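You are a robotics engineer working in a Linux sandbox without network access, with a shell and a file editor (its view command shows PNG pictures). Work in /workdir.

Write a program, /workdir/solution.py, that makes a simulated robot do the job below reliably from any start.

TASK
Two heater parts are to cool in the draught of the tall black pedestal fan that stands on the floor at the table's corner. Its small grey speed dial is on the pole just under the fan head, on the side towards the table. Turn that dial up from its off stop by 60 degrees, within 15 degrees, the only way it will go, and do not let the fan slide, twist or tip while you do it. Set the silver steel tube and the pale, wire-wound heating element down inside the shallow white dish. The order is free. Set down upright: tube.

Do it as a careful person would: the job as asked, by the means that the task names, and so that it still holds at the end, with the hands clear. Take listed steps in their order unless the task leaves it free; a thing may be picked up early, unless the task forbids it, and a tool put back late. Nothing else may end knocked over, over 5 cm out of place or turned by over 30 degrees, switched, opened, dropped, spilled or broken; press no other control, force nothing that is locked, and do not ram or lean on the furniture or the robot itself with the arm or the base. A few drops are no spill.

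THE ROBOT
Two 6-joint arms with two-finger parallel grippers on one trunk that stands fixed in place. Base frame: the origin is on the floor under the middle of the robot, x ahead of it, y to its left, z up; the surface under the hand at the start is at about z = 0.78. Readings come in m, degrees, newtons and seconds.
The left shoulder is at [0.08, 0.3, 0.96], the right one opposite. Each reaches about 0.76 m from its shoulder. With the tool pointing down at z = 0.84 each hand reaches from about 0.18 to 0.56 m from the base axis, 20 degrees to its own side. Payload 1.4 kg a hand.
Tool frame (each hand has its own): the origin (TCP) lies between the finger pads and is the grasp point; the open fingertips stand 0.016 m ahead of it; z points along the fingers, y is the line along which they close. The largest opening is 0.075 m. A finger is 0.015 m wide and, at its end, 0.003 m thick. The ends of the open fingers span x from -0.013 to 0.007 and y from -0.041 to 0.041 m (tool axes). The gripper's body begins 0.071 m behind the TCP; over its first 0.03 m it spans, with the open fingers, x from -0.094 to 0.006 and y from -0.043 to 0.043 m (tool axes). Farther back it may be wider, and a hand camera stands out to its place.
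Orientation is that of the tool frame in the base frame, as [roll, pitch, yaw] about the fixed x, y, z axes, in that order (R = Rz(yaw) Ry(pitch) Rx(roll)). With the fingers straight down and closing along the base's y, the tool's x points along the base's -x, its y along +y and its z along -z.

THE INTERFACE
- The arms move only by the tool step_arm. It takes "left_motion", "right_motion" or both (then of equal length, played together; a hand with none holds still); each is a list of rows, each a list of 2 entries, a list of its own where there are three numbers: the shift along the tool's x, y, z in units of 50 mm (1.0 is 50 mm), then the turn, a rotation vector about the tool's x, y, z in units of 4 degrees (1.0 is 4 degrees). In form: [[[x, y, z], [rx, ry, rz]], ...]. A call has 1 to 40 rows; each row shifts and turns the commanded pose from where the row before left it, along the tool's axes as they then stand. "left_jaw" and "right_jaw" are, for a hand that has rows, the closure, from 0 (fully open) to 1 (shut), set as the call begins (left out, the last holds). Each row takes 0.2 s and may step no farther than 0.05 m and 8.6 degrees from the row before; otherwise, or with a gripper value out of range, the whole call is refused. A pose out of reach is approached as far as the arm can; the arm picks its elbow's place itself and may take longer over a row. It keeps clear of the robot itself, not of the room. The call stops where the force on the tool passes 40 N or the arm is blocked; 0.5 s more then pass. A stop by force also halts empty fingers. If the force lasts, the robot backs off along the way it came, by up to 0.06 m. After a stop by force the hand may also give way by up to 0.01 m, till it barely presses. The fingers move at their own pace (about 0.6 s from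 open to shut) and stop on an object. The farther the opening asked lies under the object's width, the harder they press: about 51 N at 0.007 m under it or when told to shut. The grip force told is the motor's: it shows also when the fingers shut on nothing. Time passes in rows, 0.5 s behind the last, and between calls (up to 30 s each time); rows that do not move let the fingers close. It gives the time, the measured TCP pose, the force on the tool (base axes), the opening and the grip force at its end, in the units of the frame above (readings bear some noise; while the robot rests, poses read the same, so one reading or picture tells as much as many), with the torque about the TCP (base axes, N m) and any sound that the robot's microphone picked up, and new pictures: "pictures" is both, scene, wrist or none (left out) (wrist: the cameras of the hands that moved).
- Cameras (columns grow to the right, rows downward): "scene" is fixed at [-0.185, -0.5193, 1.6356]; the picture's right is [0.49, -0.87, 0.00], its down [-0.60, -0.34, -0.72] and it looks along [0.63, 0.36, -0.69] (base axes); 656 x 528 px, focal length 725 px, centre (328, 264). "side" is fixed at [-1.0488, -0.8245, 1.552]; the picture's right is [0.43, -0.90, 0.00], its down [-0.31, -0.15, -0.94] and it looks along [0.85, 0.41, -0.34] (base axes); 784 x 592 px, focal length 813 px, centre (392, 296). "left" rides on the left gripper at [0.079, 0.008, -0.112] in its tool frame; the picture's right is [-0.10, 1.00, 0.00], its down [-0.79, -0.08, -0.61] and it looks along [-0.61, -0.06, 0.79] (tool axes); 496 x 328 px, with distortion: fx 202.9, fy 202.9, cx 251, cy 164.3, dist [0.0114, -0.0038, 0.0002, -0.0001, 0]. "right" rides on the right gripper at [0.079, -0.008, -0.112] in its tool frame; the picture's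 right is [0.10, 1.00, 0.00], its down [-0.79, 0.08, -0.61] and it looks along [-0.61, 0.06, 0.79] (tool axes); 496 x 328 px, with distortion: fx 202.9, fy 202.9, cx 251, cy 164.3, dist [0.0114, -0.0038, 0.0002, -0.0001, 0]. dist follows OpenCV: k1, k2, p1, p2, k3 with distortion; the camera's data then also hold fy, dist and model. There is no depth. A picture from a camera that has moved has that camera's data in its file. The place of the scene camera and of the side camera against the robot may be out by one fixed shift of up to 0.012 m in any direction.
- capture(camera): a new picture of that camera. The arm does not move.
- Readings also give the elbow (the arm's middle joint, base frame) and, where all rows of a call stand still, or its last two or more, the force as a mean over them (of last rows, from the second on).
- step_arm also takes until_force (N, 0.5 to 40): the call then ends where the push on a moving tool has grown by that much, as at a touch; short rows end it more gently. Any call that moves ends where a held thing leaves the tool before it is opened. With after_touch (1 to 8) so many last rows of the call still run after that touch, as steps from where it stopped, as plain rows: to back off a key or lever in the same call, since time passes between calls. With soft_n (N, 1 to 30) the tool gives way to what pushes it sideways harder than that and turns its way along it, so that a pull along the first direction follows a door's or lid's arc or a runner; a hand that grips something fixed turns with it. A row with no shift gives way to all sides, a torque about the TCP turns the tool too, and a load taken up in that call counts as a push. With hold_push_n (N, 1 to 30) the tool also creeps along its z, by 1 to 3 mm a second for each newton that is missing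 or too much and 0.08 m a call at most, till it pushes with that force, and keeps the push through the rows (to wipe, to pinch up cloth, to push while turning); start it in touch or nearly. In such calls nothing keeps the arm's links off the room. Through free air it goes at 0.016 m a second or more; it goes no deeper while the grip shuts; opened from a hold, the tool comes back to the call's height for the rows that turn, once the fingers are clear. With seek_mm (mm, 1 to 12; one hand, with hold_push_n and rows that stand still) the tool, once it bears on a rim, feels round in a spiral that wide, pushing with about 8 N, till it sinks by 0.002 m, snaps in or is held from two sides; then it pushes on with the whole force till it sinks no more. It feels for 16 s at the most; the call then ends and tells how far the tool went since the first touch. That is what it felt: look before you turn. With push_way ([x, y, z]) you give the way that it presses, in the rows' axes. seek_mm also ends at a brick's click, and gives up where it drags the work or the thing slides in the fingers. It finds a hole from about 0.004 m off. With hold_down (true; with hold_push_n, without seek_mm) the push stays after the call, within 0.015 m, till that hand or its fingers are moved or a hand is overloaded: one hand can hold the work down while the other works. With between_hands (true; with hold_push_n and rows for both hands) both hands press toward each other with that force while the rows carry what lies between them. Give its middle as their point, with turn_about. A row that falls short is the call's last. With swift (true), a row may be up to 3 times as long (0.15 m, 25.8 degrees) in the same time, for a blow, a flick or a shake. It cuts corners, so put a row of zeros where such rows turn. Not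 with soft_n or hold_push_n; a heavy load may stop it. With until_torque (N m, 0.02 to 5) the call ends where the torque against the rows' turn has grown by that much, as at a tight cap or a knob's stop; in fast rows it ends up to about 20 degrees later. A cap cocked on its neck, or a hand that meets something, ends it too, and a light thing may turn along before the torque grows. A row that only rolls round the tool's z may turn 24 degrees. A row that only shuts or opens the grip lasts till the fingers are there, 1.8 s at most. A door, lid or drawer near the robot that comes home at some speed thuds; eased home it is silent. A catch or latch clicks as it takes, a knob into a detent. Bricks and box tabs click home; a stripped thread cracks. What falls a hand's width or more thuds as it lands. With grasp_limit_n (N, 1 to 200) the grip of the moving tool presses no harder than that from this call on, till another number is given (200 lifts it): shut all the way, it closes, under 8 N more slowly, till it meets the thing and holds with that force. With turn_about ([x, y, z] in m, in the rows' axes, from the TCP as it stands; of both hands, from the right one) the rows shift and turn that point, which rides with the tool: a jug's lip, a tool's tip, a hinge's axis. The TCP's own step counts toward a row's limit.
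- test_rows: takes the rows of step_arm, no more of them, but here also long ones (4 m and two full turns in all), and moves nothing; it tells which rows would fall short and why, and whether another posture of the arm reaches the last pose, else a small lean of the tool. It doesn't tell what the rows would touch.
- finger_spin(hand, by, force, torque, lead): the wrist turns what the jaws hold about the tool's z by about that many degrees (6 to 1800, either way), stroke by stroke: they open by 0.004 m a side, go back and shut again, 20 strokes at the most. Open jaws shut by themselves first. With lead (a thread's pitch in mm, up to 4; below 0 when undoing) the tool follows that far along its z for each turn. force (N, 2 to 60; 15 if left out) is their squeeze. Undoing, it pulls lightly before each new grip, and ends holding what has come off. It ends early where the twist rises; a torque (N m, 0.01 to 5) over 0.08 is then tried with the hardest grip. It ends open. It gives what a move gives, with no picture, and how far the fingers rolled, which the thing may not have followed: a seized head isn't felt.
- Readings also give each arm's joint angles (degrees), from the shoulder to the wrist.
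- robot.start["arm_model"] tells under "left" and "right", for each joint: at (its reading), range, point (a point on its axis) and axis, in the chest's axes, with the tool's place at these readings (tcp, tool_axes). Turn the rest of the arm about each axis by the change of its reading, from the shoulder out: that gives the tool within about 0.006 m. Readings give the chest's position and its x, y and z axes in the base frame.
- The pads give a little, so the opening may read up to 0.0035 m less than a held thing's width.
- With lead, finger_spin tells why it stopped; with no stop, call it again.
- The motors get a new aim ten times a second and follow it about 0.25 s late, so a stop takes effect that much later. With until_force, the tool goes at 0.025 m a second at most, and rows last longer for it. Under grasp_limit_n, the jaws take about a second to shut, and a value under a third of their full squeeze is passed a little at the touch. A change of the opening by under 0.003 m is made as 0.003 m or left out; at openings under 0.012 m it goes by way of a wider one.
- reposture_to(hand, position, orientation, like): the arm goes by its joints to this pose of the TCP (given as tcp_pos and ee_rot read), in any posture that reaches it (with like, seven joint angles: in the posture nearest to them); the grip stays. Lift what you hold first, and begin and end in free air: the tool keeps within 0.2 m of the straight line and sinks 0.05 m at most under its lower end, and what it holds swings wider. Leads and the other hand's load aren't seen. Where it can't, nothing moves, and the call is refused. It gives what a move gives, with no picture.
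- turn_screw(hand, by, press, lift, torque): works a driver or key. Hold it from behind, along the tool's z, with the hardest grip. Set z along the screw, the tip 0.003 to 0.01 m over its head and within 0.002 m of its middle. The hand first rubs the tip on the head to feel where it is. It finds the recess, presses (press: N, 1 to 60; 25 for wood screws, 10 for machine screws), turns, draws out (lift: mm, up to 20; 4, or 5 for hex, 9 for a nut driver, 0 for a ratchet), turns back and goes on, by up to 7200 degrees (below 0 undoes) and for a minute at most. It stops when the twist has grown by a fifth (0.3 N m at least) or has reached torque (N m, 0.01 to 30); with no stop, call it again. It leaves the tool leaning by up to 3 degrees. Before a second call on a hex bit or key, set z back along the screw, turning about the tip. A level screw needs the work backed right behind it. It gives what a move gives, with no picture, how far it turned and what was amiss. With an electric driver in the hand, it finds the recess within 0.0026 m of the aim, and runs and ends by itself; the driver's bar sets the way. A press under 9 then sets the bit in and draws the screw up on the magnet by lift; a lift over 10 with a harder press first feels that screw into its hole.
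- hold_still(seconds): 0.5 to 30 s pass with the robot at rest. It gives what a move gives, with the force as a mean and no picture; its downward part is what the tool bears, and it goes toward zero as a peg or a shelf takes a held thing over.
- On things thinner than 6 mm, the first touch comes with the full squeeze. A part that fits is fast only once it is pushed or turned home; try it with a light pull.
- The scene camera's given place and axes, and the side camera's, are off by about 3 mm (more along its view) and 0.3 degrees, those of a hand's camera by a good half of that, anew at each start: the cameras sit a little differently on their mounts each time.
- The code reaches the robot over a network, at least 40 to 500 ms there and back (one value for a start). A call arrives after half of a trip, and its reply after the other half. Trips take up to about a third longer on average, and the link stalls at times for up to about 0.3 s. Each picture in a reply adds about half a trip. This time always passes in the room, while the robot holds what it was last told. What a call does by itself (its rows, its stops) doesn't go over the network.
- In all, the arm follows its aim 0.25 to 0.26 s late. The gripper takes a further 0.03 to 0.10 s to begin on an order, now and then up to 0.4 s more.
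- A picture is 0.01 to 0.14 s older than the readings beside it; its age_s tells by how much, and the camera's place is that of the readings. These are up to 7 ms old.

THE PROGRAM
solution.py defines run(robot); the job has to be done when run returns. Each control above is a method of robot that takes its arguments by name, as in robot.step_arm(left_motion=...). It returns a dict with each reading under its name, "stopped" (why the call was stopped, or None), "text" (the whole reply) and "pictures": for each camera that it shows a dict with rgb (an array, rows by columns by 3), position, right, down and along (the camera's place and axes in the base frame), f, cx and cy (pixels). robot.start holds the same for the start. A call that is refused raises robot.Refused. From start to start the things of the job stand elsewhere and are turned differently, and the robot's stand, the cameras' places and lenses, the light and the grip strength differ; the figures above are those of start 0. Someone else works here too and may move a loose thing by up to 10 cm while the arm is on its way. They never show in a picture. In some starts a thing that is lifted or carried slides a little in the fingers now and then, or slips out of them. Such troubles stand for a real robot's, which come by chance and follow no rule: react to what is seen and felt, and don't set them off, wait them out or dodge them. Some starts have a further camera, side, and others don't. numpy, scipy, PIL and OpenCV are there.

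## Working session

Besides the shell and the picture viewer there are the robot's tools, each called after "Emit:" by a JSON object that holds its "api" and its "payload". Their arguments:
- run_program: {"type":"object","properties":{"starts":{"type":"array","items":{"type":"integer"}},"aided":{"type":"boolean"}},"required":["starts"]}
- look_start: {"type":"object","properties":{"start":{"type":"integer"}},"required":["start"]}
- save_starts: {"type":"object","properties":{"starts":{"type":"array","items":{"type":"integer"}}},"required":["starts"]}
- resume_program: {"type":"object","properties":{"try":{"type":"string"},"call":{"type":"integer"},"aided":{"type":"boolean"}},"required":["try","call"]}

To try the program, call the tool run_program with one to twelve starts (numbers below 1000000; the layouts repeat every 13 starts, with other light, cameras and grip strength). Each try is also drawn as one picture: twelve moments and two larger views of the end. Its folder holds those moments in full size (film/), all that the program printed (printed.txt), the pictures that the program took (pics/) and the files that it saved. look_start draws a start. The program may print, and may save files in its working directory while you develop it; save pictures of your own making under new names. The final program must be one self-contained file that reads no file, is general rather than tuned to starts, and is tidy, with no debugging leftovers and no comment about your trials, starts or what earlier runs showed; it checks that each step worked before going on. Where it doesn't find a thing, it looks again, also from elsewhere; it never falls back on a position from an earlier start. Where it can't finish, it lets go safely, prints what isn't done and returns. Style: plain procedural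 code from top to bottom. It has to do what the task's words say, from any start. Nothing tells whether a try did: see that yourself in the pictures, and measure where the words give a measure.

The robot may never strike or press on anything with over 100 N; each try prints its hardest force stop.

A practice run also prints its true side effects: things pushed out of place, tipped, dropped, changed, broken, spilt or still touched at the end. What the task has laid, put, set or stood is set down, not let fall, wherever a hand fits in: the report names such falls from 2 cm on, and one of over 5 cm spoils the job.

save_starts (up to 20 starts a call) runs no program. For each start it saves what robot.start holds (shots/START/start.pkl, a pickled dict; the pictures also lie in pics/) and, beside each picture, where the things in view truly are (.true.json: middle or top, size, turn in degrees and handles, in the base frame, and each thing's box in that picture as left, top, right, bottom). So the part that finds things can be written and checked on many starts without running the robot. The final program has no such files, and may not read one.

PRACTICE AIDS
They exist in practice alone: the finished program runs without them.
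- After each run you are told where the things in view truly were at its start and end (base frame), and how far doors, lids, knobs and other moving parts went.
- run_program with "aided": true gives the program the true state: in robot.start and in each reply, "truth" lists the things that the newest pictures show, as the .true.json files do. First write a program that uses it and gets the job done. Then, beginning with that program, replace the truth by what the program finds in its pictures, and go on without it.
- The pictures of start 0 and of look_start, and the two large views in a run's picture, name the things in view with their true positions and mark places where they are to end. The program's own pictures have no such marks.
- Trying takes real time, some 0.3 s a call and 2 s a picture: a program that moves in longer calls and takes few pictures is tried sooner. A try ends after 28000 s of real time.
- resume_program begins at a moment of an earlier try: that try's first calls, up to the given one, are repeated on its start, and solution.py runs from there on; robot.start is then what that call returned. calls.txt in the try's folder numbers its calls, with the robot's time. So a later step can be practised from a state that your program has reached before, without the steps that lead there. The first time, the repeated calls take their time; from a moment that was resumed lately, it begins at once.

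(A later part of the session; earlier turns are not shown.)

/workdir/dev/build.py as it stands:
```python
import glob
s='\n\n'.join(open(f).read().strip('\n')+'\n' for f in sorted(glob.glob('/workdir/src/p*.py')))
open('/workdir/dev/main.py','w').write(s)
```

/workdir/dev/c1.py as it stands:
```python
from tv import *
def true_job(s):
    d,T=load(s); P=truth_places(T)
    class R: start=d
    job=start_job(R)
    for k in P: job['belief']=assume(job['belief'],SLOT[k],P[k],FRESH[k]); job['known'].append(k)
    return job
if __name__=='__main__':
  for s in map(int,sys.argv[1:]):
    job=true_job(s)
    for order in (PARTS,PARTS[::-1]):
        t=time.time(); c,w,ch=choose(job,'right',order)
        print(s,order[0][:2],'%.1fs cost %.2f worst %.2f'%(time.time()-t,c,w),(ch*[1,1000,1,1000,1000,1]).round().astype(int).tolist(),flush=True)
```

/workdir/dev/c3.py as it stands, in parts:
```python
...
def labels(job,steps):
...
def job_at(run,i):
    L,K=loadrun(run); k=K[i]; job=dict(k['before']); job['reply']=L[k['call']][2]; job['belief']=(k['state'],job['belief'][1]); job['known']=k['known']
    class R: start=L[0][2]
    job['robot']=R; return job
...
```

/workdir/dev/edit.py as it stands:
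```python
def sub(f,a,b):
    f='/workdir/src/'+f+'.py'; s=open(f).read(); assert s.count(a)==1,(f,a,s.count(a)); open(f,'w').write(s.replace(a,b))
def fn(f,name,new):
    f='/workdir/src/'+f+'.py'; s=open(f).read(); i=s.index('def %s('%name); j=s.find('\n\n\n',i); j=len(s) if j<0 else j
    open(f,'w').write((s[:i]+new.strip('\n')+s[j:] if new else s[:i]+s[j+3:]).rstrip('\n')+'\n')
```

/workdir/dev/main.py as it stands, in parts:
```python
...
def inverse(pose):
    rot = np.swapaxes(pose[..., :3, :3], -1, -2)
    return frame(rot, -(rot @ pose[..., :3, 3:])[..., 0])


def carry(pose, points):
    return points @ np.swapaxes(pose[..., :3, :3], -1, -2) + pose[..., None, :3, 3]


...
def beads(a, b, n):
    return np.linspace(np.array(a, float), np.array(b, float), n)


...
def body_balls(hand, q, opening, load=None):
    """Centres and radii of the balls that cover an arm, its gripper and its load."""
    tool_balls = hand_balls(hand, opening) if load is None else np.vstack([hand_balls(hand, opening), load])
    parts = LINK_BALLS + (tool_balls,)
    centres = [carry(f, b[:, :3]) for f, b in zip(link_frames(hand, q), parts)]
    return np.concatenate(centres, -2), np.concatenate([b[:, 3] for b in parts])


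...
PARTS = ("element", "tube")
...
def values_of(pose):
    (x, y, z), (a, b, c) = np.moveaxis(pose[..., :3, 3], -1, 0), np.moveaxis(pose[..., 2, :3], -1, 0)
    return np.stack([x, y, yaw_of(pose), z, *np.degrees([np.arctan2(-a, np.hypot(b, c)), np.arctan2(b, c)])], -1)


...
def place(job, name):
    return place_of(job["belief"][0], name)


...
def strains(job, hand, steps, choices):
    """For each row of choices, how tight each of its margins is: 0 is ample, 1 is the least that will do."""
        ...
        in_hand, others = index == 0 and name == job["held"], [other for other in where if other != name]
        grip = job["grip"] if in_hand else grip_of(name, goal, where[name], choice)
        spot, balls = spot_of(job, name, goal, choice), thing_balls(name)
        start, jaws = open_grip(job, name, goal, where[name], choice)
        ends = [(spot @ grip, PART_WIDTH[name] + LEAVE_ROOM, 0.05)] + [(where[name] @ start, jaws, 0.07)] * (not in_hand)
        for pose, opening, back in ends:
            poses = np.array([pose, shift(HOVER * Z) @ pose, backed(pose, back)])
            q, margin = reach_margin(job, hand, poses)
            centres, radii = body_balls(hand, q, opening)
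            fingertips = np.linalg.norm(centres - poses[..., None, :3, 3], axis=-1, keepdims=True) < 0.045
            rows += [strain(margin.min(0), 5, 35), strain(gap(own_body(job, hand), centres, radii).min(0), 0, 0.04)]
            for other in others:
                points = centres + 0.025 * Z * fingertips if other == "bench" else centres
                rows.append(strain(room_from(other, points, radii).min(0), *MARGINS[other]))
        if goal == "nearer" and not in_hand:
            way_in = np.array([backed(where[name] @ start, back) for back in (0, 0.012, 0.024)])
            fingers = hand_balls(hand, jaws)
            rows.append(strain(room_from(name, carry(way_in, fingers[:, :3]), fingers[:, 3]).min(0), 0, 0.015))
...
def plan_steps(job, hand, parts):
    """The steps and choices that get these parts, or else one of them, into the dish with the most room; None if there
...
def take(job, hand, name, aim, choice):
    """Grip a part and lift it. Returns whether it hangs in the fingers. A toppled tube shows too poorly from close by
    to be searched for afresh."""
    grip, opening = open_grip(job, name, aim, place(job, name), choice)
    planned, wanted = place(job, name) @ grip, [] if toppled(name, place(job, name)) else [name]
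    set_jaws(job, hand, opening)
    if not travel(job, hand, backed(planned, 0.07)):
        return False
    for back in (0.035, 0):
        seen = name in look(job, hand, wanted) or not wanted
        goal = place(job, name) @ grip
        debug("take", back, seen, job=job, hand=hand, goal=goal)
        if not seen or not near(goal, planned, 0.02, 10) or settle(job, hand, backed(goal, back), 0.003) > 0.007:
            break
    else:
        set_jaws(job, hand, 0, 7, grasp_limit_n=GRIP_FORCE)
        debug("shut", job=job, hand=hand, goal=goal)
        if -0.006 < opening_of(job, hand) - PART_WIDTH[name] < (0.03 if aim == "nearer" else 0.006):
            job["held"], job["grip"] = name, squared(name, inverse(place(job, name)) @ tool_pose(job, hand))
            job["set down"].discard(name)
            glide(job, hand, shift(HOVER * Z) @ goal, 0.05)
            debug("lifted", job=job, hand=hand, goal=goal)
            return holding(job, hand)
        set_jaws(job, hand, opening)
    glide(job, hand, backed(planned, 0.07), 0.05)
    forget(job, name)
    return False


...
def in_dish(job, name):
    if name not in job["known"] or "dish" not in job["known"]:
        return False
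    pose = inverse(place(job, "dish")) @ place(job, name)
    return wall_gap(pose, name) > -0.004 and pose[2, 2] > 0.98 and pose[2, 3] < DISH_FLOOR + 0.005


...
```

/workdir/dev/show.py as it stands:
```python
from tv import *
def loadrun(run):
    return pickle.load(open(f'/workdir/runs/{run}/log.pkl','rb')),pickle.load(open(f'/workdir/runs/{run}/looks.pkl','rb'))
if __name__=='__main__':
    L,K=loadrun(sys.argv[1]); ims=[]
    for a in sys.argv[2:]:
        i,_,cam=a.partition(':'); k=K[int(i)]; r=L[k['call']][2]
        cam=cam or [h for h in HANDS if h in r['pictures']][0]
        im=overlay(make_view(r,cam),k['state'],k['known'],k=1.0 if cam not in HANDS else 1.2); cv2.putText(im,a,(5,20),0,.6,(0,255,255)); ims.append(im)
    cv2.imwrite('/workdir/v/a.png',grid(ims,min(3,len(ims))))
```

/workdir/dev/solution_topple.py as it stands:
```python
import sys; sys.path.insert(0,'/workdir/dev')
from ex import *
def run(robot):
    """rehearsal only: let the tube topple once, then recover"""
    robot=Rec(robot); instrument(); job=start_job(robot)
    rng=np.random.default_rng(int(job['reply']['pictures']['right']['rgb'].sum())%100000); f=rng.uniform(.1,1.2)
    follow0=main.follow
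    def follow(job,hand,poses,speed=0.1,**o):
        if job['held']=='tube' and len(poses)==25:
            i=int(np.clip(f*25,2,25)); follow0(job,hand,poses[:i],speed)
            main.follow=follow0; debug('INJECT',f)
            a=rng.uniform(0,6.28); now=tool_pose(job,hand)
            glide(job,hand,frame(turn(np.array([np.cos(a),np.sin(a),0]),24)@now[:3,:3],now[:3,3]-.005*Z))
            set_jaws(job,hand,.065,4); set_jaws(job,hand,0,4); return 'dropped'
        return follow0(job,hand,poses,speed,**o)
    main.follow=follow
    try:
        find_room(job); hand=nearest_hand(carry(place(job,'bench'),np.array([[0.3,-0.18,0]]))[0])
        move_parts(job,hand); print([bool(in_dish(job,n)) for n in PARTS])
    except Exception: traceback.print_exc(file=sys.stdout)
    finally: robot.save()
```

```bash
cd /workdir; cat src/p2.py
```

```text
# ---------------------------------------------------------------- what is believed
# One Gaussian holds the place (x, y, yaw, z, pitch, roll) of each object, the pose error of each fixed camera, and for
# each arm its joint offsets, its joint slack, a shift of the whole arm, and the error of its camera's mount.

PARTS = ("element", "tube")
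THINGS = ("dish",) + PARTS
OBJECTS = ("bench", "fan") + THINGS
SIZES = {"right": 21, "left": 21, "scene": 6, "side": 6, **dict.fromkeys(OBJECTS, 6)}
SLOT = {name: np.arange(end - size, end) for (name, size), end in zip(SIZES.items(), np.cumsum(list(SIZES.values())))}
SLACK = np.array([0.2, 0.3, 0.35, 0.55, 0.45, 0.35])


def read_pose(reply, hand):
    rot = Rotation.from_euler("xyz", reply[hand + "_ee_rot"], degrees=True).as_matrix()
    return frame(rot, reply[hand + "_tcp_pos"])


def first_belief(reply):
    """The arms read best where they start: there the shift of the whole arm cancels the joint offsets."""
    spread = np.eye(sum(SIZES.values()))
    for name in ("scene", "side"):
        spread[SLOT[name], SLOT[name]] = [0.005] * 3 + [0.007] * 3
    for hand in HANDS:
        slot = SLOT[hand]
        spread[slot, slot] = np.r_[0.8, 0.5, 0.6, 1.8, 2.8, 2.8, SLACK, [0.002] * 3, [0.003] * 3, [0.0015] * 3]
        q = solve_joints(hand, read_pose(reply, hand))
        tips = link_frames(hand, q + np.vstack([np.zeros(6), np.eye(6)]))[3][:, :3, 3]
        spread[slot[12:15]] -= (tips[1:] - tips[0]).T @ spread[slot[:6]]
    return np.zeros(len(spread)), spread @ spread.T


def true_pose(state, hand, reading):
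    """Where the tool really is when it reads as this pose."""
    error = state[..., SLOT[hand]]
    q = solve_joints(hand, reading) + error[..., :6] + error[..., 6:12]
    return shift(error[..., 12:15]) @ link_frames(hand, q)[3]


def reading_joints(state, hand, pose):
    """What the joints read when the tool really is at this pose."""
    error = state[SLOT[hand]]
    return solve_joints(hand, shift(-error[12:15]) @ pose) - error[:6] - error[6:12]


def pose_of(values):
    x, y, yaw, z, pitch, roll = np.moveaxis(values, -1, 0)
    return flat(x, y, yaw, z) @ frame(turn(Y, pitch) @ turn(X, roll), 0 * Z)


def values_of(pose):
    (x, y, z), (a, b, c) = np.moveaxis(pose[..., :3, 3], -1, 0), np.moveaxis(pose[..., 2, :3], -1, 0)
    return np.stack([x, y, yaw_of(pose), z, *np.degrees([np.arctan2(-a, np.hypot(b, c)), np.arctan2(b, c)])], -1)


def place_of(state, name):
    return pose_of(state[..., SLOT[name]])


def camera_of(state, view):
    error = state[..., SLOT[view["name"]][-6:]]
    camera = view["camera"] @ frame(rotmat(error[..., :3]), error[..., 3:])
    if view["name"] not in HANDS:
        return camera
    return true_pose(state, view["name"], view["reading"]) @ inverse(view["reading"]) @ camera


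def assume(belief, slot, mean, spread):
    """A belief in which these entries are started afresh."""
    state, cov = belief[0].copy(), belief[1].copy()
    state[slot], cov[slot], cov[:, slot] = mean, 0, 0
    cov[slot, slot] = np.square(spread)
    return state, cov


def loosen(belief, slot, keep, spread):
    """A belief in which these entries have wandered: they keep a share of their value and gain some doubt."""
    state, cov = belief[0].copy(), belief[1].copy()
    state[slot] *= keep
    cov[slot] *= keep
    cov[:, slot] *= keep
    cov[slot, slot] += np.square(spread)
    return state, cov


# ---------------------------------------------------------------- pictures


def project(view, camera, points):
    """Pixels of points; those behind or far beside the lens land outside the picture."""
    p = carry(inverse(camera), points)
    xy = p[..., :2] / np.maximum(p[..., 2:], 0.005)
    r = np.minimum(xy[..., :1] ** 2 + xy[..., 1:] ** 2, 3)
    return xy * (1 + view["dist"][0] * r + view["dist"][1] * r * r) * view["focal"] + view["centre"]


def sample(image, pixels):
    """Interpolated picture values at pixels of any array shape; zero outside."""
    points = np.clip(pixels, -9, 9999).reshape(-1, 2).astype(np.float32)
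    grid = np.pad(points, ((0, 512 - len(points) % 512), (0, 0))).reshape(-1, 512, 2)
    values = cv2.remap(image, grid, None, cv2.INTER_LINEAR).reshape(grid.shape[0] * 512, -1)
    return values[:len(points)].reshape(pixels.shape[:-1] + image.shape[2:])


def corners(low, high):
    return np.stack(combos(*zip(low, high)), -1).astype(float)


def cover(view, pose, points, grow=3):
    """Mark as hidden the part of the picture that the convex body with these corners takes up."""
    pixels = np.clip(project(view, view["camera"], carry(pose, points)), -4000, 4000)
    hull = cv2.convexHull(pixels.round().astype(np.int32))
    cv2.fillConvexPoly(view["free"], hull, 0)
    cv2.polylines(view["free"], [hull], True, 0, 2 * grow + 1)


def camera_frame(picture):
    axes = np.array([picture[k] for k in ("right", "down", "along")]).T
    return frame(Rotation.from_matrix(axes).as_matrix(), picture["position"])


def make_view(reply, name):
    """A picture (as logarithms, so that light does not matter) with its camera, and with the robot masked out."""
    picture = reply["pictures"][name]
    rgb = picture["rgb"].astype(np.float32)
    view = {"name": name, "camera": camera_frame(picture), "dist": picture.get("dist", (0, 0)),
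            "centre": np.array([picture["cx"], picture["cy"]]),
            "focal": np.array([picture["f"], picture.get("fy", picture["f"])]),
            "image": np.log(cv2.GaussianBlur(rgb, (0, 0), 0.6) + 10), "evidence": None,
            "free": np.pad(np.ones(np.subtract(rgb.shape[:2], 4), np.float32), 2)}
    view["pale"] = np.percentile(view["image"][::4, ::4], 90, (0, 1))
    if name in HANDS:
        tool = view["reading"] = read_pose(reply, name)
        half = reply[name + "_width"] / 2
        finger = np.vstack([corners([-0.006, half, 0.015], [0.007, half + 0.003, 0.015]),
                            corners([-0.08, half, -0.075], [0.009, half + 0.022, -0.061])])
        for body in (finger, finger * [1, -1, 1], corners([-0.094, -0.046, -0.09], [0.009, 0.046, -0.061])):
            cover(view, tool, body)
        return view
    cover(view, DECK[1], corners(-DECK[2], DECK[2]), 1)
    for hand in HANDS:
        centres, radii = body_balls(hand, solve_joints(hand, read_pose(reply, hand)), reply[hand + "_width"])
        sizes = picture["f"] * (radii + 0.004) / np.maximum(carry(inverse(view["camera"]), centres)[:, 2], 0.1)
        for pixel, size in zip(np.clip(project(view, view["camera"], centres), -4000, 4000), sizes):
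            cv2.circle(view["free"], pixel.astype(int).tolist(), int(size), 0, -1)
    return view


# ---------------------------------------------------------------- edge models
# A model gives, for an eye in the object's frame, one row for each point on an edge: its place, the edge's
# direction, and what lies to the left of it as the eye sees it (1: the brighter side, -1: the darker, 0: either).


def circle(radius, z, count=24):
    a = np.linspace(0, 2 * np.pi, count, endpoint=False)
    return np.stack([radius * np.cos(a), radius * np.sin(a), np.full(count, z)], -1)


def rectangle(a, b, z):
    return np.array([[-a, -b, z], [a, -b, z], [a, b, z], [-a, b, z]])


def lathe(*rings):
    return np.vstack([circle(radius, z) for radius, z in rings])


def facing(points, height):
    """Points turned from about z to about x, at this height."""
    return points[:, [2, 0, 1]] + height * Z


def trace(path, sign, step, closed=True):
    path = np.vstack([path, path[:1]] if closed else [path])
    way = np.r_[0, np.cumsum(np.linalg.norm(np.diff(path, axis=0), axis=1))]
    count = max(int(round(way[-1] / step)), 1)
    marks = (np.arange(count) + 0.5) / count * way[-1]
    points = np.stack([np.interp(marks, way, c) for c in path.T], -1)
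    return np.c_[points, unit(np.diff(path, axis=0))[np.searchsorted(way, marks) - 1], np.full(count, sign)]


def outline(points, eye, sign, step, along=None):
    """The silhouette of a convex body, with the body to its left; if an axis is given, only the parts along it."""
    ahead = unit(points.mean(0) - eye)
    right = unit(np.cross(ahead, [0.3, 0.2, 1]))
    rays = (points - eye) / np.maximum((points - eye) @ ahead, 0.005)[:, None]
    plane = np.stack([rays @ right, rays @ np.cross(right, ahead)], -1).astype(np.float32)
    edges = trace(points[cv2.convexHull(plane, returnPoints=False)[:, 0]], sign, step)
    return edges if along is None else edges[np.abs(edges[:, 3:6] @ along) > 0.9]


def fan_edges(eye):
    box = np.vstack([corners(-half, half) for half in [0.03, 0.03, 0.055] - 0.008 * (1 - np.eye(3))]) + DIAL_Z * Z
    motor = facing(lathe((0.055, -0.115), (0.0675, -0.071), (0.0675, 0.1), (0.052, 0.115)), HEAD_Z)
    edges = [outline(lathe((POLE_RADIUS, 0.1), (POLE_RADIUS, 0.88)), eye, -1, 0.025, Z),
             outline(lathe((POLE_RADIUS, 1.02), (POLE_RADIUS, 1.07)), eye, -1, 0.012, Z),
             trace(circle(0.2, 0.017), 0, 0.045), outline(box, eye, -1, 0.007), outline(motor, eye, -1, 0.02)]
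    sight = eye - [DIAL_OUT, 0, DIAL_Z]
    if np.linalg.norm(sight) < 0.35:
        rims = [(DIAL_RADIUS - inset, DIAL_OUT + s * (DIAL_HALF - 0.002 + inset)) for s in (-1, 1) for inset in (0, 0.002)]
        edges.append(outline(facing(lathe(*rims), DIAL_Z), eye, 0, 0.002))
        if unit(sight)[0] > 0.1:
            for centre in circle(0.0256, 0, 6)[:4]:
                edges.append(trace(facing(rectangle(0.0099, 0.0054, 0.0316) + centre, DIAL_Z), 1, 0.004))
    else:
        for side in (1, -1):
            hoop = trace(facing(circle(CAGE_RADIUS - 0.002, CAGE_OUT - 0.002, 90), HEAD_Z), side, 0.05)
            hoop[:, :3] += side * 0.004 * unit(np.cross(eye - hoop[:, :3], hoop[:, 3:6]))
            edges.append(hoop)
    return np.vstack(edges)


def bench_edges(eye):
    rim = np.array([[0, -BENCH_WIDTH, 0], [0, 0, 0], [0.9, 0, 0]])
    edges = [trace(rim, -1, 0.015, False), outline(corners(*POST).clip(max=0.3), eye, 0, 0.04, Z)]
    for side, outward, depth in ((rim[:2], -X, 0.028), (rim[1:], Y, 0.068)):
        if eye @ outward > 0.3 * eye[2]:
            edges.append(trace(side - depth * Z, -1, 0.03, False))
    return np.vstack(edges)


def dish_edges(eye):
    foot = trace(rectangle(*(DISH_HALF - 0.006), 0), 1, 0.016)
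    foot = foot[(np.cross(foot[:, 3:6], Z) * unit(eye - foot[:, :3])).sum(1) > 0.35]
    return np.vstack([trace(rectangle(*DISH_HALF, DISH_HEIGHT), 1, 0.01),
                      trace(rectangle(*(DISH_HALF - DISH_WALL), DISH_HEIGHT), -1, 0.01), foot])


def tube_edges(eye, fallen=False):
    """The steel mirrors what is round it: from afar it looks dark, and lying down its flanks do."""
    close = np.linalg.norm(eye) < 0.25
    body, rings = outline(lathe((TUBE_RADIUS, 0.004 * (not fallen)), (TUBE_RADIUS, TUBE_HEIGHT)), eye, 0, 0.005), []
    body[:, 6] = -1 * (np.abs(body[:, 5]) > 0.9 if fallen else not close)
    if eye[2] > TUBE_HEIGHT + 0.02:
        body, rings = body[body[:, 2] < TUBE_HEIGHT - 0.003], [trace(circle(TUBE_RADIUS - 0.0009, TUBE_HEIGHT), -1, 0.004)]
    if eye[2] < -0.02:
        body, rings = body[body[:, 2] > 0.003], [trace(circle(TUBE_RADIUS - 0.0009, 0), 1, 0.004)]
    if close and not fallen:
        rings.append(outline(lathe((FOOT_RADIUS, 0.0005), (FOOT_RADIUS, 0.003)), eye, 0, 0.005))
    return np.vstack([body] + rings)


def element_edges(eye):
    middle = ELEMENT_HALF[2] * Z
    edges = [outline(corners([-0.042, -0.0142, -0.0142], [0.042, 0.0142, 0.0142]) + middle, eye, 0, 0.006, X)]
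    for side in turn(X, [0, 90, 180, 270]):
        if unit((eye - middle) * [0.35, 1, 1]) @ side[:, 2] > 0.55:
            coil = trace(rectangle(0.038, 0.009, 0.0095) @ side.T + middle, -1, 0.006)
            plates = trace(rectangle(0.0417, 0.012, 0.0155) @ side.T + middle, -1, 0.003)
            edges += [coil[np.abs(coil[:, 3]) > 0.9], plates[np.abs(plates[:, 3]) < 0.1]]
    if np.linalg.norm(eye) < 0.25:
        whole = outline(corners([-0.0497, -0.0149, -0.0149], [0.0497, 0.0149, 0.0149]) + middle, eye, 0, 0.004)
        edges.append(whole[np.abs(whole[:, 0]) > 0.043])
    return np.vstack(edges)


def model_of(name, pose):
    if toppled(name, pose):
        return lambda eye: tube_edges(eye, True)
    return {"fan": fan_edges, "bench": bench_edges, "dish": dish_edges, "tube": tube_edges, "element": element_edges}[name]


DARK_SPOTS = {"tube": lathe((0.008, TUBE_HEIGHT), (0.012, TUBE_HEIGHT)),
              "element": np.stack(combos(np.linspace(-0.033, 0.033, 12), *[[-0.004, 0.004]] * 2), -1) + ELEMENT_HALF[2] * Z}


# ---------------------------------------------------------------- fitting the models to pictures


def edge_pixels(view, eye, edges):
    """Where the edge points lie in the picture and the direction to their left; eye: the camera in their frame."""
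    pixels = project(view, eye, edges[:, :3])
    along = unit(project(view, eye, edges[:, :3] + 0.001 * edges[:, 3:6]) - pixels)
    return pixels, np.stack([along[..., 1], -along[..., 0]], -1)


def find_edges(view, eye, edges, reach):
    """For each edge point: its pixel and normal, how far along the normal an edge lies, and how clear that is."""
    pixels, normals = edge_pixels(view, eye, edges)
    marks = np.arange(-reach - 1.5, reach + 1.6, 0.5)
    line = pixels[:, None] + marks[:, None] * normals[:, None]
    beside = normals[:, None, ::-1] * [1, -1]
    colours = sum(sample(view["image"], line + k * beside) for k in (-1, 0, 1)) / 3
    step, sign = colours[:, 4:] - colours[:, :-4], edges[:, 6:]
    strength = np.where(sign == 0, np.hypot(step.mean(-1), 2 * step.std(-1)), step.mean(-1) * sign)
    strength *= sample(view["free"], line[:, 2:-2]) > 0.99
    marks, left, middle, right = marks[3:-3], strength[:, :-2], strength[:, 1:-1], strength[:, 2:]
    peaks = np.where((middle > left) & (middle >= right), np.tanh(middle / 0.11), 0)
    rows, best = np.arange(len(edges)), np.argmax(peaks * np.exp(-(marks / reach) ** 2), 1)
    a, b, c = left[rows, best], middle[rows, best], right[rows, best]
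    offsets = marks[best] + 0.25 * (a - c) / np.minimum(a - 2 * b + c, -1e-9)
    return pixels, normals, np.clip(offsets, -reach, reach), np.maximum(peaks[rows, best], 0)


def obstacles_of(state, names, room):
    return [obstacle for name in names for obstacle in object_obstacles(name, place_of(state, name), room)]


def in_sight(view, camera, points, shades):
    """Which points are in the picture and hidden neither by the robot nor by these obstacles."""
    seen = sample(view["free"], project(view, camera, points)) > 0.99
    rays = camera[:3, 3] - points[seen, None]
    steps = np.r_[np.arange(0.008, 0.1, 0.008), np.arange(0.1, 1.3, 0.025)][:, None]
    rays = points[seen, None] + unit(rays) * np.minimum(steps, np.linalg.norm(rays, axis=-1, keepdims=True))
    seen[seen] = np.all([distance(obstacle, rays).min(1) > -0.001 for obstacle in [DECK] + shades], 0)
    return seen


def visible_edges(state, view, name, known):
    camera, pose = camera_of(state, view), place_of(state, name)
    edges = model_of(name, pose)((inverse(pose) @ camera)[:3, 3])
    pixels = project(view, camera, carry(pose, edges[:, :3]))
    edges = edges[np.unique(np.c_[pixels // 2, edges[:, 6]], axis=0, return_index=True)[1]]
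    shades = obstacles_of(state, known, -0.002)
    if name == "fan":
        shades = [obstacle for obstacle in shades if obstacle[0] != "cage"]
        shades.append(rod(pose @ frame(turn(Y, 90), DIAL_Z * Z), DIAL_RADIUS - 0.002, DIAL_OUT - 0.003, DIAL_OUT + 0.003))
    return edges[in_sight(view, camera, carry(pose, edges[:, :3]), shades)]


def unexplained(state, view, known):
    """The picture with the edges of these objects masked out, so that they cannot be taken for something else."""
    free = view["free"].copy()
    for name in known:
        edges, eye = visible_edges(state, view, name, known), eyes_of(state, view, name)
        ends = edges[:, None, :3] + edges[:, None, 3:6] * [[-0.008], [0.008]]
        cv2.polylines(free, project(view, eye, ends).round().astype(np.int32), False, 0, 3)
    return {**view, "free": free, "evidence": None}


def darkness(state, views, name, known):
    """How much darker than the bench around it the tube's bore or the element's coil looks, where it shows best."""
    pose, shades, options = place_of(state, name), obstacles_of(state, known, -0.002), [(0, 0)]
    for view in views:
        camera, shades_of_grey = camera_of(state, view), []
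        for points in (carry(pose, DARK_SPOTS[name]), carry(pose, lathe((0.06, 0), (0.075, 0)))):
            points = points[in_sight(view, camera, points, shades)]
            shades_of_grey.append(sample(view["image"], project(view, camera, points)).mean(-1))
        dark, pale = shades_of_grey
        if len(dark) > 15 and len(pale) > 5:
            options.append((len(dark) / np.linalg.norm((camera - pose)[:3, 3]), np.percentile(pale, 75) - np.median(dark)))
    return max(options)[1]


def sheen(view, eyes):
    """For poses of the camera in a toppled tube's frame: how clearly a colourless bright streak runs from end to end
    and no farther, and how dark the bore looks."""
    eye = eyes[:, :3, 3]
    ring = turn(Z, np.degrees(np.arctan2(eye[:, 1:2], eye[:, :1])) + [-62, -40, -22, -7, 7, 22, 40, 62]) @ X * TUBE_RADIUS
    along = np.r_[-0.014, np.linspace(0.008, TUBE_HEIGHT - 0.008, 6), TUBE_HEIGHT + 0.014]
    pixels = project(view, eyes[:, None], ring[:, None] + along[:, None, None] * Z)
    (red, green, blue), seen = (sample(view["image"], pixels) - view["pale"]).T, sample(view["free"], pixels).T.min(0) > 0.99
    ridge = blue - np.maximum(np.minimum.accumulate(blue), np.minimum.accumulate(blue[::-1])[::-1])
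    ridge *= seen & ((2 * green - red - blue).max(0) < 0.16)
    streak = np.tanh(np.minimum(ridge[:, 1:], ridge[:, :-1]).max(0) / 0.6)
    end = eye.clip(0, TUBE_HEIGHT * Z)
    pixels = project(view, eyes, circle(0.008, 0, 5) + end[:, None])
    bore = ((view["pale"] - sample(view["image"], pixels)).min(-1) - 0.8).clip(-0.3, 0.6) * sample(view["free"], pixels)
    bore = 1.7 * bore.mean(1) * np.abs(unit(eye - end)[:, 2]).clip(0, 0.4)
    return 0.2 * streak[1:-1].sum(0) - 0.3 * (streak[0] + streak[-1]) - 0.033 * seen[1:-1].sum(0) + bore


def groove_depth(state, view, top):
    """How clearly the tube's streaks break off and come back just before an end, as they do at the bead round its foot."""
    eye = (END_FOR_END if top else np.eye(4)) @ eyes_of(state, view, "tube")
    along, around = np.arange(-0.006, 0.025, 0.0005), np.degrees(np.arctan2(eye[1, 3], eye[0, 3])) + np.arange(-65, 66, 5)
    pixels = project(view, eye, turn(Z, around) @ X * TUBE_RADIUS + along[:, None, None] * Z)
    if eye[2, 3] < 0 or sample(view["free"], pixels).mean() < 0.9:
        return 0
    grey = np.exp(sample(view["image"], pixels).mean(-1))
    grey -= grey.mean(1, keepdims=True)
    streaks = grey[along > 0.012].mean(0)
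    like = np.clip(grey @ streaks / (streaks @ streaks + 1), 0, 1)
    banks = np.minimum(np.maximum.accumulate(like), np.maximum.accumulate(like[::-1])[::-1])
    return (banks - like)[along < 0.012].max()


def brassiness(state, view, known):
    """How clearly the element's terminals show at each end of its top, +y side, underside and -y side (nan: unseen)."""
    pose, camera, scores = place_of(state, "element"), camera_of(state, view), np.full((4, 2), np.nan)
    shades = obstacles_of(state, [name for name in known if name != "element"], -0.002)
    patch = np.stack(combos(np.linspace(0.0435, 0.0495, 5), np.linspace(-0.012, 0.012, 17), [ELEMENT_HALF[2]]), -1)
    for face, end in np.ndindex(scores.shape):
        side = pose @ frame(turn(X, -90 * face) @ turn(Z, 180 * end), ELEMENT_HALF[2] * Z)
        points = carry(side, patch)
        if unit(camera[:3, 3] - points.mean(0)) @ side[:3, 2] > 0.35 and in_sight(view, camera, points, shades).mean() > 0.8:
            yellow = sample(view["image"], project(view, camera, points)) @ [0.5, 0.5, -1]
            scores[face, end] = np.percentile(yellow, 88) - np.percentile(yellow, 30)
    return scores


def evidence_maps(view):
    """Half-size maps of how much an edge of each direction and kind stands out, for 5 tolerances."""
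    image, maps = cv2.pyrDown(view["image"]), []
    gx, gy = cv2.Sobel(image, cv2.CV_32F, 1, 0) / 4, cv2.Sobel(image, cv2.CV_32F, 0, 1) / 4
    for a in np.arange(16) * np.pi / 8:
        across, along = gx * np.cos(a) + gy * np.sin(a), gy * np.cos(a) - gx * np.sin(a)
        skew = 2 * np.sqrt((along ** 2).mean(-1))
        maps.append([across.mean(-1) - skew, np.sqrt((across ** 2).mean(-1)) - skew])
    maps = np.tanh(np.maximum(np.array(maps, np.float32), 0) / 0.1).reshape((32,) + image.shape[:2])
    free = cv2.erode(view["free"], np.ones((3, 3)))[::2, ::2]
    levels = []
    for size in (1, 3, 5, 9, 15):
        kernel = cv2.getStructuringElement(cv2.MORPH_ELLIPSE, (size, size))
        spread = np.array([cv2.blur(cv2.dilate(m * free, kernel), (size, size)) for m in maps])
        spread = spread.reshape((16, 2) + free.shape)
        levels.append((100 * free * (spread - 0.7 * spread.mean(0) - 0.2)).astype(np.int8))
    return np.array(levels)


def match(view, name, pose, eyes, metres, pixels, most=50):
    """Scores for many poses of the camera in the frame of an object that stands or lies like this, with a tolerance in
    metres plus pixels."""
    if view["evidence"] is None:
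        view["evidence"] = evidence_maps(view)
    height, width = view["evidence"].shape[-2:]
    scores, groups = np.zeros(len(eyes)), np.round(unit(eyes[:, :3, 3]) * 5) @ [1, 11, 121]
    for group in np.unique(groups):
        members = np.flatnonzero(groups == group)
        edges = model_of(name, pose)(eyes[members, :3, 3].mean(0))
        if len(edges) == 0:
            continue
        edges = edges[::len(edges) // most + 1]
        spots, normals = edge_pixels(view, eyes[members], edges)
        ranges = np.linalg.norm(edges[:, :3] - eyes[members, None, :3, 3], axis=-1)
        level = np.searchsorted([1.5, 3, 6, 11], pixels + metres * view["focal"][0] / ranges)
        way = np.round(np.arctan2(normals[..., 1], normals[..., 0]) * 8 / np.pi).astype(int) + 8 * (edges[:, 6] < 0)
        u, v = np.moveaxis(np.clip(spots / 2 + 0.5, 0, [width - 1, height - 1]).astype(int), -1, 0)
        scores[members] = view["evidence"][level, way % 16, (edges[:, 6] == 0) * 1, v, u].mean(1) / 100
    return scores + sheen(view, eyes) if toppled(name, pose) else scores


def eyes_of(states, view, name):
    return inverse(place_of(states, name)) @ camera_of(states, view)


def refine(belief, state, views, names, known, reaches=(6, 4, 3, 2, 2)):
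    """Fit the edges from this state on. Returns the new belief, a score, and each object's (found, visible) edges."""
    mean, cov = belief
    prior, nudges = np.linalg.inv(cov), 0.01 * np.sqrt(np.diag(cov))
    for index, reach in enumerate(reaches):
        if index in (0, 2):
            parts = [(view, name, visible_edges(state, view, name, known)) for view in views for name in names]
        hessian, pull, tally = prior.copy(), prior @ (mean - state), {name: np.zeros(2) for name in names}
        for view, name, edges in parts:
            if len(edges) < 4:
                continue
            slot = np.r_[SLOT[view["name"]], SLOT[name]]
            pixels, normals, offsets, clear = find_edges(view, eyes_of(state, view, name), edges, reach)
            moved = project(view, eyes_of(state + np.diag(nudges)[slot], view, name), edges[:, :3])
            slopes = ((moved - pixels) * normals).sum(-1) / nudges[slot, None]
            weights = clear / (1 + (3 * offsets / reach) ** 2) * min(0.6, 40 / len(edges))
            hessian[np.ix_(slot, slot)] += slopes * weights @ slopes.T
            pull[slot] += slopes @ (weights * offsets)
            showing = 0.7 if toppled(name, place_of(state, name)) else 1
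            tally[name] += (clear * np.exp(-(offsets / 1.5) ** 2)).sum(), showing * len(edges)
        state = state + np.linalg.solve(hessian, pull)
    score = sum(found - 0.3 * visible for found, visible in tally.values()) - (state - mean) @ prior @ (state - mean)
    for view, name, edges in parts:
        if toppled(name, place_of(state, name)):
            score += 2 * min(len(edges), 20) * sheen(view, eyes_of(state[None], view, name))[0]
    return (state, np.linalg.inv(hessian)), score, tally


def align(belief, views, names, known, hints=()):
    """Search the likely states for the one that fits the pictures best, and refine it."""
    rng, (mean, cov) = np.random.default_rng(0), belief
    root, draws = np.linalg.cholesky(cov), np.zeros((1, len(mean)))
    for width, tolerance in ((1.1, 7), (0.4, 4), (0.2, 2)):
        draws = np.vstack([draws, np.repeat(draws, 600 // len(draws), 0) + width * rng.normal(size=(600, len(mean)))])
        states = mean + draws @ root.T
        scores = sum(match(view, name, place_of(mean, name), eyes_of(states, view, name), 0, tolerance, 90)
                     for view in views for name in names)
        draws = draws[np.argsort(-scores)[:20]]
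    starts = [mean, *hints, *(mean + draws[:2] @ root.T)]
    return max((refine(belief, start, views, names, known) for start in starts), key=lambda fit: fit[1])


def search(belief, views, name, places, step, swing, count=4):
    """The best few distinct places for an object, from a grid with these steps (m, degrees). What shows well in one
    picture counts for more than what shows poorly in all."""
    (state, cov), rng = belief, np.random.default_rng(0)
    states = state + rng.normal(size=(30, len(state))) @ np.linalg.cholesky(cov).T
    doubts = [0.8 * view["focal"][0] * np.linalg.norm(camera_of(states, view)[:, :3, 2].std(0)) for view in views]

    def score(places, metres):
        poses, total = pose_of(places), 0
        for view, doubt in zip(views, doubts):
            eyes = inverse(poses) @ camera_of(state, view)
            fit = match(view, name, poses[0], eyes, metres, doubt)
            if name in DARK_SPOTS and not toppled(name, poses[0]):
                dark = (view["pale"] - view["image"]).mean(-1).clip(0.1, 1).astype(np.float32) * view["free"]
                fit = (fit + 0.1) * sample(dark, project(view, eyes, DARK_SPOTS[name][::5])).mean(1)
            total = total + (fit if toppled(name, poses[0]) else fit * np.abs(fit))
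        return total

    scores, found = score(places, 0.6 * step), []
    for _ in range(3 * count):
        best = places[np.argmax(scores)]
        scores[np.linalg.norm(places[:, :2] - best[:2], axis=1) < 1.6 * step] *= 0.35
        near = best + rng.uniform(-1, 1, (150, 6)) * [step, step, swing, 0, 0, 0]
        near_scores = score(near, 0.15 * step)
        found.append((near_scores.max(), near[np.argmax(near_scores)]))
    return [place for _, place in sorted(found, key=lambda f: -f[0])[:count]]
```

```bash
cd /workdir/dev; cp -r ../src ../src_026; python - <<'E'
from edit import *
sub('p5',"""            centres, radii = body_balls(hand, q, opening)
""","""            centres, radii = body_balls(hand, q, opening, beads([0, -opening / 2, 0.01, 0.003], [0, opening / 2, 0.01, 0.003], 7))
""")
sub('p6',"(0.03 if aim == \"nearer\" else 0.006)","(0.03 if aim == \"nearer\" else 0.0047)")
E
python build.py
cat > c8.py <<'E'
from c3 import *
main.debug=lambda *a,**k: None
for run,i in (('026_start15',15),('026_start15',20),('026_start15',30),('026_start16',21)):
    job=job_at(run,i); L,K=loadrun(run)
    parts=[n for n in PARTS if n in job['known'] and not(in_dish(job,n) and n in job['set down'])]
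    P=inverse(place(job,'dish'))@place(job,'tube')
    print(run,i,parts,'tube in dish frame',values_of(P).round(3),'mid',carry(P,np.array([[0,0,.048]])).round(3))
    t=time.time(); r=plan_steps(job,'right',parts)
    if r is None: print(None,time.time()-t); continue
    S=strains(job,'right',r[0],r[1][None])[0]
    print(r[0],r[1][0].round(2),' '.join('%s %.2f'%(l,v) for l,v in zip(labels(job,r[0]),S) if v>.8),time.time()-t)
E
python c8.py
```

```text
026_start15 15 ['tube'] tube in dish frame [-0.044  0.038 98.766  0.025  1.568 73.921] mid [[0.001 0.046 0.039]]
[('tube', 'dish')] [-0.77  0.4  -0.01 -0.38  0.43  0.34 -0.61 -0.36] 0tu.take.dish 1.00 13.155210971832275
026_start15 20 ['tube'] tube in dish frame [  0.037   0.038 -89.84    0.023   0.005  89.998] mid [[-0.011  0.038  0.023]]
[('tube', 'side'), ('tube', 'dish')] [ 0.56  0.63  0.66 -0.69  0.75 -0.52  0.83 -0.88] 0tu.take.dish 0.96 11.587637424468994
026_start15 30 ['tube'] tube in dish frame [-0.062  0.048 89.734  0.024  0.006 90.   ] mid [[-0.014  0.048  0.024]]
None 11.769814729690552
026_start16 21 ['tube'] tube in dish frame [  -0.068   -0.038 -179.604    0.023   -0.008   89.918] mid [[-0.068  0.01   0.023]]
None 14.0338876247406
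```

```bash
cd /workdir/dev; awk '{ if (length($0)>130) print FILENAME":"FNR": "length($0) }' ../src/p[0-8]*.py; (python c7.py tube 1 16 > /tmp/c7a.txt 2>&1 &) ; timeout 560 python c7.py tube 2 16 > /tmp/c7b.txt 2>&1; sleep 20; cat /tmp/c7a.txt /tmp/c7b.txt
```

```text
../src/p1.py:190: 133
../src/p3b.py:117: 131
../src/p3b.py:148: 135
../src/p3b.py:220: 131
../src/p3b.py:221: 131
../src/p5.py:9: 131
../src/p6.py:65: 135
0 1 NO r 0.69 cross 23 dish room 0.022 18s ['tu>ne', 'tu>di'] [-47, 35, 13] 0tu.take.dish 1.16
1 2 ok r 0.42 cross 25  room 0.050 13s ['tu>di'] [-35, 23, 17] 
2 3 ok r 0.28 cross 41  room 0.050 2s ['tu>di'] [-17, 26, 45] 
3 4 ok r 0.49 cross 75  room 0.050 2s ['tu>di'] [-23, 11, 45] 
4 5 ok r 0.45 cross 61  room 0.042 9s ['tu>si', 'tu>di'] [30, -22, -45] 
5 6 ok r 0.45 cross 16  room 0.032 9s ['tu>si', 'tu>di'] [14, 1, -45] 
6 7 ok r 0.49 cross 29  room 0.050 10s ['tu>be', 'tu>di'] [-45, 8, 34] 
7 8 ok r 0.35 cross 30  room 0.050 9s ['tu>si', 'tu>di'] [3, -7, 3] 
8 9 ok r 0.42 cross 24  room 0.037 10s ['tu>si', 'tu>di'] [12, -11, -45] 
9 10 ok r 0.36 cross 18  room 0.049 14s ['tu>di'] [-31, 21, 17] 
10 11 ok r 0.45 cross 73  room 0.038 2s ['tu>di'] [-25, 19, 20] 
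11 12 ok r 0.60 cross 87  room 0.039 10s ['tu>ne', 'tu>di'] [-47, -4, 36] 
12 0 ok r 0.33 cross 16  room 0.050 7s ['tu>si', 'tu>di'] [-6, -1, -42] 
13 1 ok r 0.48 cross 47  room 0.050 7s ['tu>si', 'tu>di'] [-22, -3, -42] 
14 2 ok r 0.42 cross 30  room 0.045 7s ['tu>si', 'tu>di'] [11, -6, 39] 
15 3 ok r 0.41 cross 31  room 0.021 7s ['tu>si', 'tu>di'] [20, -15, -45] 
0 2 ok r 0.38 cross 73  room 0.050 2s ['tu>di'] [-26, 16, -32] 
1 3 ok r 0.40 cross 40  room 0.042 9s ['tu>si', 'tu>di'] [19, -9, 13] 
2 4 ok r 0.67 cross 10  room 0.027 10s ['tu>si', 'tu>di'] [46, -25, -18] 
3 5 ok r 0.59 cross 41  room 0.050 13s ['tu>ne', 'tu>di'] [38, 2, 11] 
4 6 NO r 0.74 cross 50  room 0.039 18s ['tu>ne', 'tu>di'] [-61, 35, -36] 0tu.take.bench 1.52 0tu.take.dish 1.33
5 7 NO r 0.78 cross 6  room 0.039 17s ['tu>ne', 'tu>di'] [64, -35, -1] 0tu.take.reach 1.71 0tu.take.bench 1.81 0tu.take.dish 1.35
6 8 ok r 0.53 cross 76  room 0.038 10s ['tu>si', 'tu>di'] [16, 19, -22] 
7 9 ok r 0.49 cross 24  room 0.037 2s ['tu>di'] [-41, 17, 16] 
8 10 ok r 0.44 cross 32  room 0.048 10s ['tu>si', 'tu>di'] [13, 6, 33] 
9 11 ok r 0.64 cross 72  room 0.050 12s ['tu>ne', 'tu>di'] [49, -13, -34] 
10 12 ok r 0.61 cross 47  room 0.047 8s ['tu>be', 'tu>di'] [-47, -7, 26] 
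11 0 ok r 0.29 cross 79  room 0.050 2s ['tu>di'] [-25, 17, 42] 
12 1 ok r 0.69 cross 65  room 0.031 11s ['tu>ne', 'tu>di'] [-52, 35, -45] 
13 2 ok r 0.43 cross 54  room 0.033 2s ['tu>di'] [-43, 21, -45] 
14 3 ok r 0.66 cross 65  room 0.034 11s ['tu>ne', 'tu>di'] [-48, 28, 34] 
15 4 ok r 0.53 cross 11  room 0.029 7s ['tu>si', 'tu>di'] [19, -10, -18] 
```

```bash
cd /workdir/dev; cp solution_topple.py ../solution.py
```

```text
(no output)
```

Emit:
{"api": "run_program", "payload": {"starts": [15,16,26,27,28,29], "aided": true}}

```text
start 15: the program ran to its end; ended at 363 s after 120 calls; force stops 0; side effects: tube sample was dropped, not set down; sample heater tube was let fall 6 cm into its place; picture: runs/027_start15/film.png
truly, at the start (base frame, m): second line fan speed dial middle [0.573, 0.11, 0.955], turned to 0.0 degrees (shut 0.0, open 180.0); returned heating element middle [0.354, -0.353, 0.795], turned 135.0 degrees; counting dish top [0.599, -0.406, 0.784], turned -97.0 degrees; sample heater tube middle [0.459, -0.402, 0.827], turned -125.0 degrees; counting dish middle [0.599, -0.406, 0.797], turned -97.0 degrees
truly, at the end (base frame, m): second line fan speed dial middle [0.573, 0.11, 0.955], turned to 0.0 degrees (shut 0.0, open 180.0); returned heating element middle [0.603, -0.377, 0.799], turned 141.0 degrees; counting dish top [0.6, -0.406, 0.784], turned -97.0 degrees; sample heater tube middle [0.581, -0.445, 0.831], turned 47.0 degrees; counting dish middle [0.6, -0.406, 0.797], turned -97.0 degrees
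truly, parts that move: second line fan speed dial turns from 0 (shut) to 180 (open) degrees: 0 at the start, 0 to 0 on the way, 0 at the end; second line fan rotor turns from 0 (shut) to 360 (open) degrees: -0 at the start, -0 to -0 on the way, -0 at the end
[True, True]

start 16: the program ran to its end; ended at 246 s after 88 calls; force stops 0; side effects: none; picture: runs/027_start16/film.png
truly, at the start (base frame, m): second line fan speed dial middle [0.623, 0.16, 0.955], turned to 0.0 degrees (shut 0.0, open 180.0); returned heating element middle [0.313, -0.29, 0.795], turned -155.0 degrees; counting dish top [0.57, -0.314, 0.784], turned 52.0 degrees; sample heater tube middle [0.41, -0.373, 0.827], turned -169.0 degrees; counting dish middle [0.57, -0.314, 0.797], turned 52.0 degrees
truly, at the end (base frame, m): second line fan speed dial middle [0.623, 0.16, 0.955], turned to 0.0 degrees (shut 0.0, open 180.0); returned heating element middle [0.549, -0.314, 0.799], turned 69.0 degrees; counting dish top [0.57, -0.314, 0.784], turned 52.0 degrees; sample heater tube middle [0.618, -0.298, 0.831], turned 121.0 degrees; counting dish middle [0.57, -0.314, 0.797], turned 52.0 degrees
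truly, parts that move: second line fan speed dial turns from 0 (shut) to 180 (open) degrees: 0 at the start, 0 to 0 on the way, 0 at the end; second line fan rotor turns from 0 (shut) to 360 (open) degrees: -0 at the start, -0 to -0 on the way, -0 at the end; second line fan head turns from -12 (shut) to 16 (open) degrees: 0.1 at the start, 0.1 to 0.1 on the way, 0.1 at the end
[True, True]

start 26: the program ran to its end; ended at 374 s after 127 calls; force stops 0; side effects: none; picture: runs/027_start26/film.png
truly, at the start (base frame, m): second line fan speed dial middle [0.623, 0.11, 0.955], turned to 0.0 degrees (shut 0.0, open 180.0); returned heating element middle [0.329, -0.287, 0.795], turned 2.0 degrees; counting dish top [0.539, -0.433, 0.784], turned 97.0 degrees; sample heater tube middle [0.292, -0.361, 0.827], turned 96.0 degrees; counting dish middle [0.539, -0.433, 0.797], turned 97.0 degrees
truly, at the end (base frame, m): second line fan speed dial middle [0.623, 0.11, 0.955], turned to 0.0 degrees (shut 0.0, open 180.0); returned heating element middle [0.525, -0.425, 0.799], turned 85.0 degrees; counting dish top [0.539, -0.433, 0.784], turned 97.0 degrees; sample heater tube middle [0.587, -0.48, 0.831], turned -153.0 degrees; counting dish middle [0.539, -0.433, 0.797], turned 97.0 degrees
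truly, parts that move: second line fan speed dial turns from 0 (shut) to 180 (open) degrees: 0 at the start, 0 to 0 on the way, 0 at the end; second line fan rotor turns from 0 (shut) to 360 (open) degrees: -0 at the start, -0 to -0 on the way, -0 at the end; second line fan head turns from -12 (shut) to 16 (open) degrees: 0.1 at the start, 0.1 to 0.1 on the way, 0.1 at the end
[True, True]

start 27: the program ran to its end; ended at 447 s after 150 calls; force stops 0; side effects: none; picture: runs/027_start27/film.png
truly, at the start (base frame, m): second line fan speed dial middle [0.573, 0.01, 0.955], turned to 0.0 degrees (shut 0.0, open 180.0); returned heating element middle [0.319, -0.424, 0.795], turned 7.0 degrees; counting dish top [0.752, -0.483, 0.784], turned 166.0 degrees; sample heater tube middle [0.421, -0.545, 0.827], turned -158.0 degrees; counting dish middle [0.752, -0.483, 0.797], turned 166.0 degrees
truly, at the end (base frame, m): second line fan speed dial middle [0.573, 0.01, 0.955], turned to 0.0 degrees (shut 0.0, open 180.0); returned heating element middle [0.739, -0.46, 0.799], turned 173.0 degrees; counting dish top [0.744, -0.484, 0.784], turned 166.0 degrees; sample heater tube middle [0.75, -0.516, 0.831], turned -76.0 degrees; counting dish middle [0.744, -0.484, 0.797], turned 166.0 degrees; second line fan rotor middle [0.65, -0.123, 1.17], turned to -0.0 degrees (shut 0.0, open 360.0)
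truly, parts that move: second line fan speed dial turns from 0 (shut) to 180 (open) degrees: 0 at the start, 0 to 0 on the way, 0 at the end; second line fan rotor turns from 0 (shut) to 360 (open) degrees: -0 at the start, -0 to -0 on the way, -0 at the end; second line fan head turns from -12 (shut) to 16 (open) degrees: 0.1 at the start, 0.1 to 0.1 on the way, 0.1 at the end
[True, True]

start 28: the program ran to its end; ended at 610 s after 141 calls; force stops 0; side effects: tube sample tipped; sample heater tube was let fall 5 cm into its place; picture: runs/027_start28/film.png
truly, at the start (base frame, m): second line fan speed dial middle [0.573, 0.11, 0.955], turned to 0.0 degrees (shut 0.0, open 180.0); returned heating element middle [0.354, -0.353, 0.795], turned 135.0 degrees; counting dish top [0.599, -0.406, 0.784], turned -97.0 degrees; sample heater tube middle [0.459, -0.402, 0.827], turned -125.0 degrees; counting dish middle [0.599, -0.406, 0.797], turned -97.0 degrees
truly, at the end (base frame, m): second line fan speed dial middle [0.573, 0.11, 0.955], turned to 0.0 degrees (shut 0.0, open 180.0); returned heating element middle [0.619, -0.361, 0.799], turned 130.0 degrees; counting dish top [0.605, -0.396, 0.784], turned -83.0 degrees; sample heater tube middle [0.563, -0.374, 0.803], turned 11.0 degrees; counting dish middle [0.605, -0.396, 0.797], turned -83.0 degrees
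truly, parts that move: second line fan speed dial turns from 0 (shut) to 180 (open) degrees: 0 at the start, 0 to 0 on the way, 0 at the end; second line fan rotor turns from 0 (shut) to 360 (open) degrees: -0 at the start, -0 to -0 on the way, -0 at the end; second line fan head turns from -12 (shut) to 16 (open) degrees: 0.1 at the start, 0.1 to 0.1 on the way, 0.1 at the end
[True, False]

start 29: the program ran to its end; ended at 411 s after 134 calls; force stops 0; side effects: none; picture: runs/027_start29/film.png
truly, at the start (base frame, m): second line fan speed dial middle [0.623, 0.16, 0.955], turned to 0.0 degrees (shut 0.0, open 180.0); returned heating element middle [0.313, -0.29, 0.795], turned -155.0 degrees; counting dish top [0.57, -0.314, 0.784], turned 52.0 degrees; sample heater tube middle [0.41, -0.373, 0.827], turned -169.0 degrees; counting dish middle [0.57, -0.314, 0.797], turned 52.0 degrees
truly, at the end (base frame, m): second line fan speed dial middle [0.623, 0.16, 0.955], turned to 0.0 degrees (shut 0.0, open 180.0); returned heating element middle [0.557, -0.336, 0.799], turned 179.0 degrees; counting dish top [0.571, -0.313, 0.784], turned 52.0 degrees; sample heater tube middle [0.584, -0.27, 0.831], turned -55.0 degrees; counting dish middle [0.571, -0.313, 0.797], turned 52.0 degrees
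truly, parts that move: second line fan speed dial turns from 0 (shut) to 180 (open) degrees: 0 at the start, 0 to 0 on the way, 0 at the end; second line fan rotor turns from 0 (shut) to 360 (open) degrees: -0 at the start, -0 to -0 on the way, -0 at the end; second line fan head turns from -12 (shut) to 16 (open) degrees: 0.1 at the start, 0.1 to 0.1 on the way, 0.1 at the end
[True, True]
```

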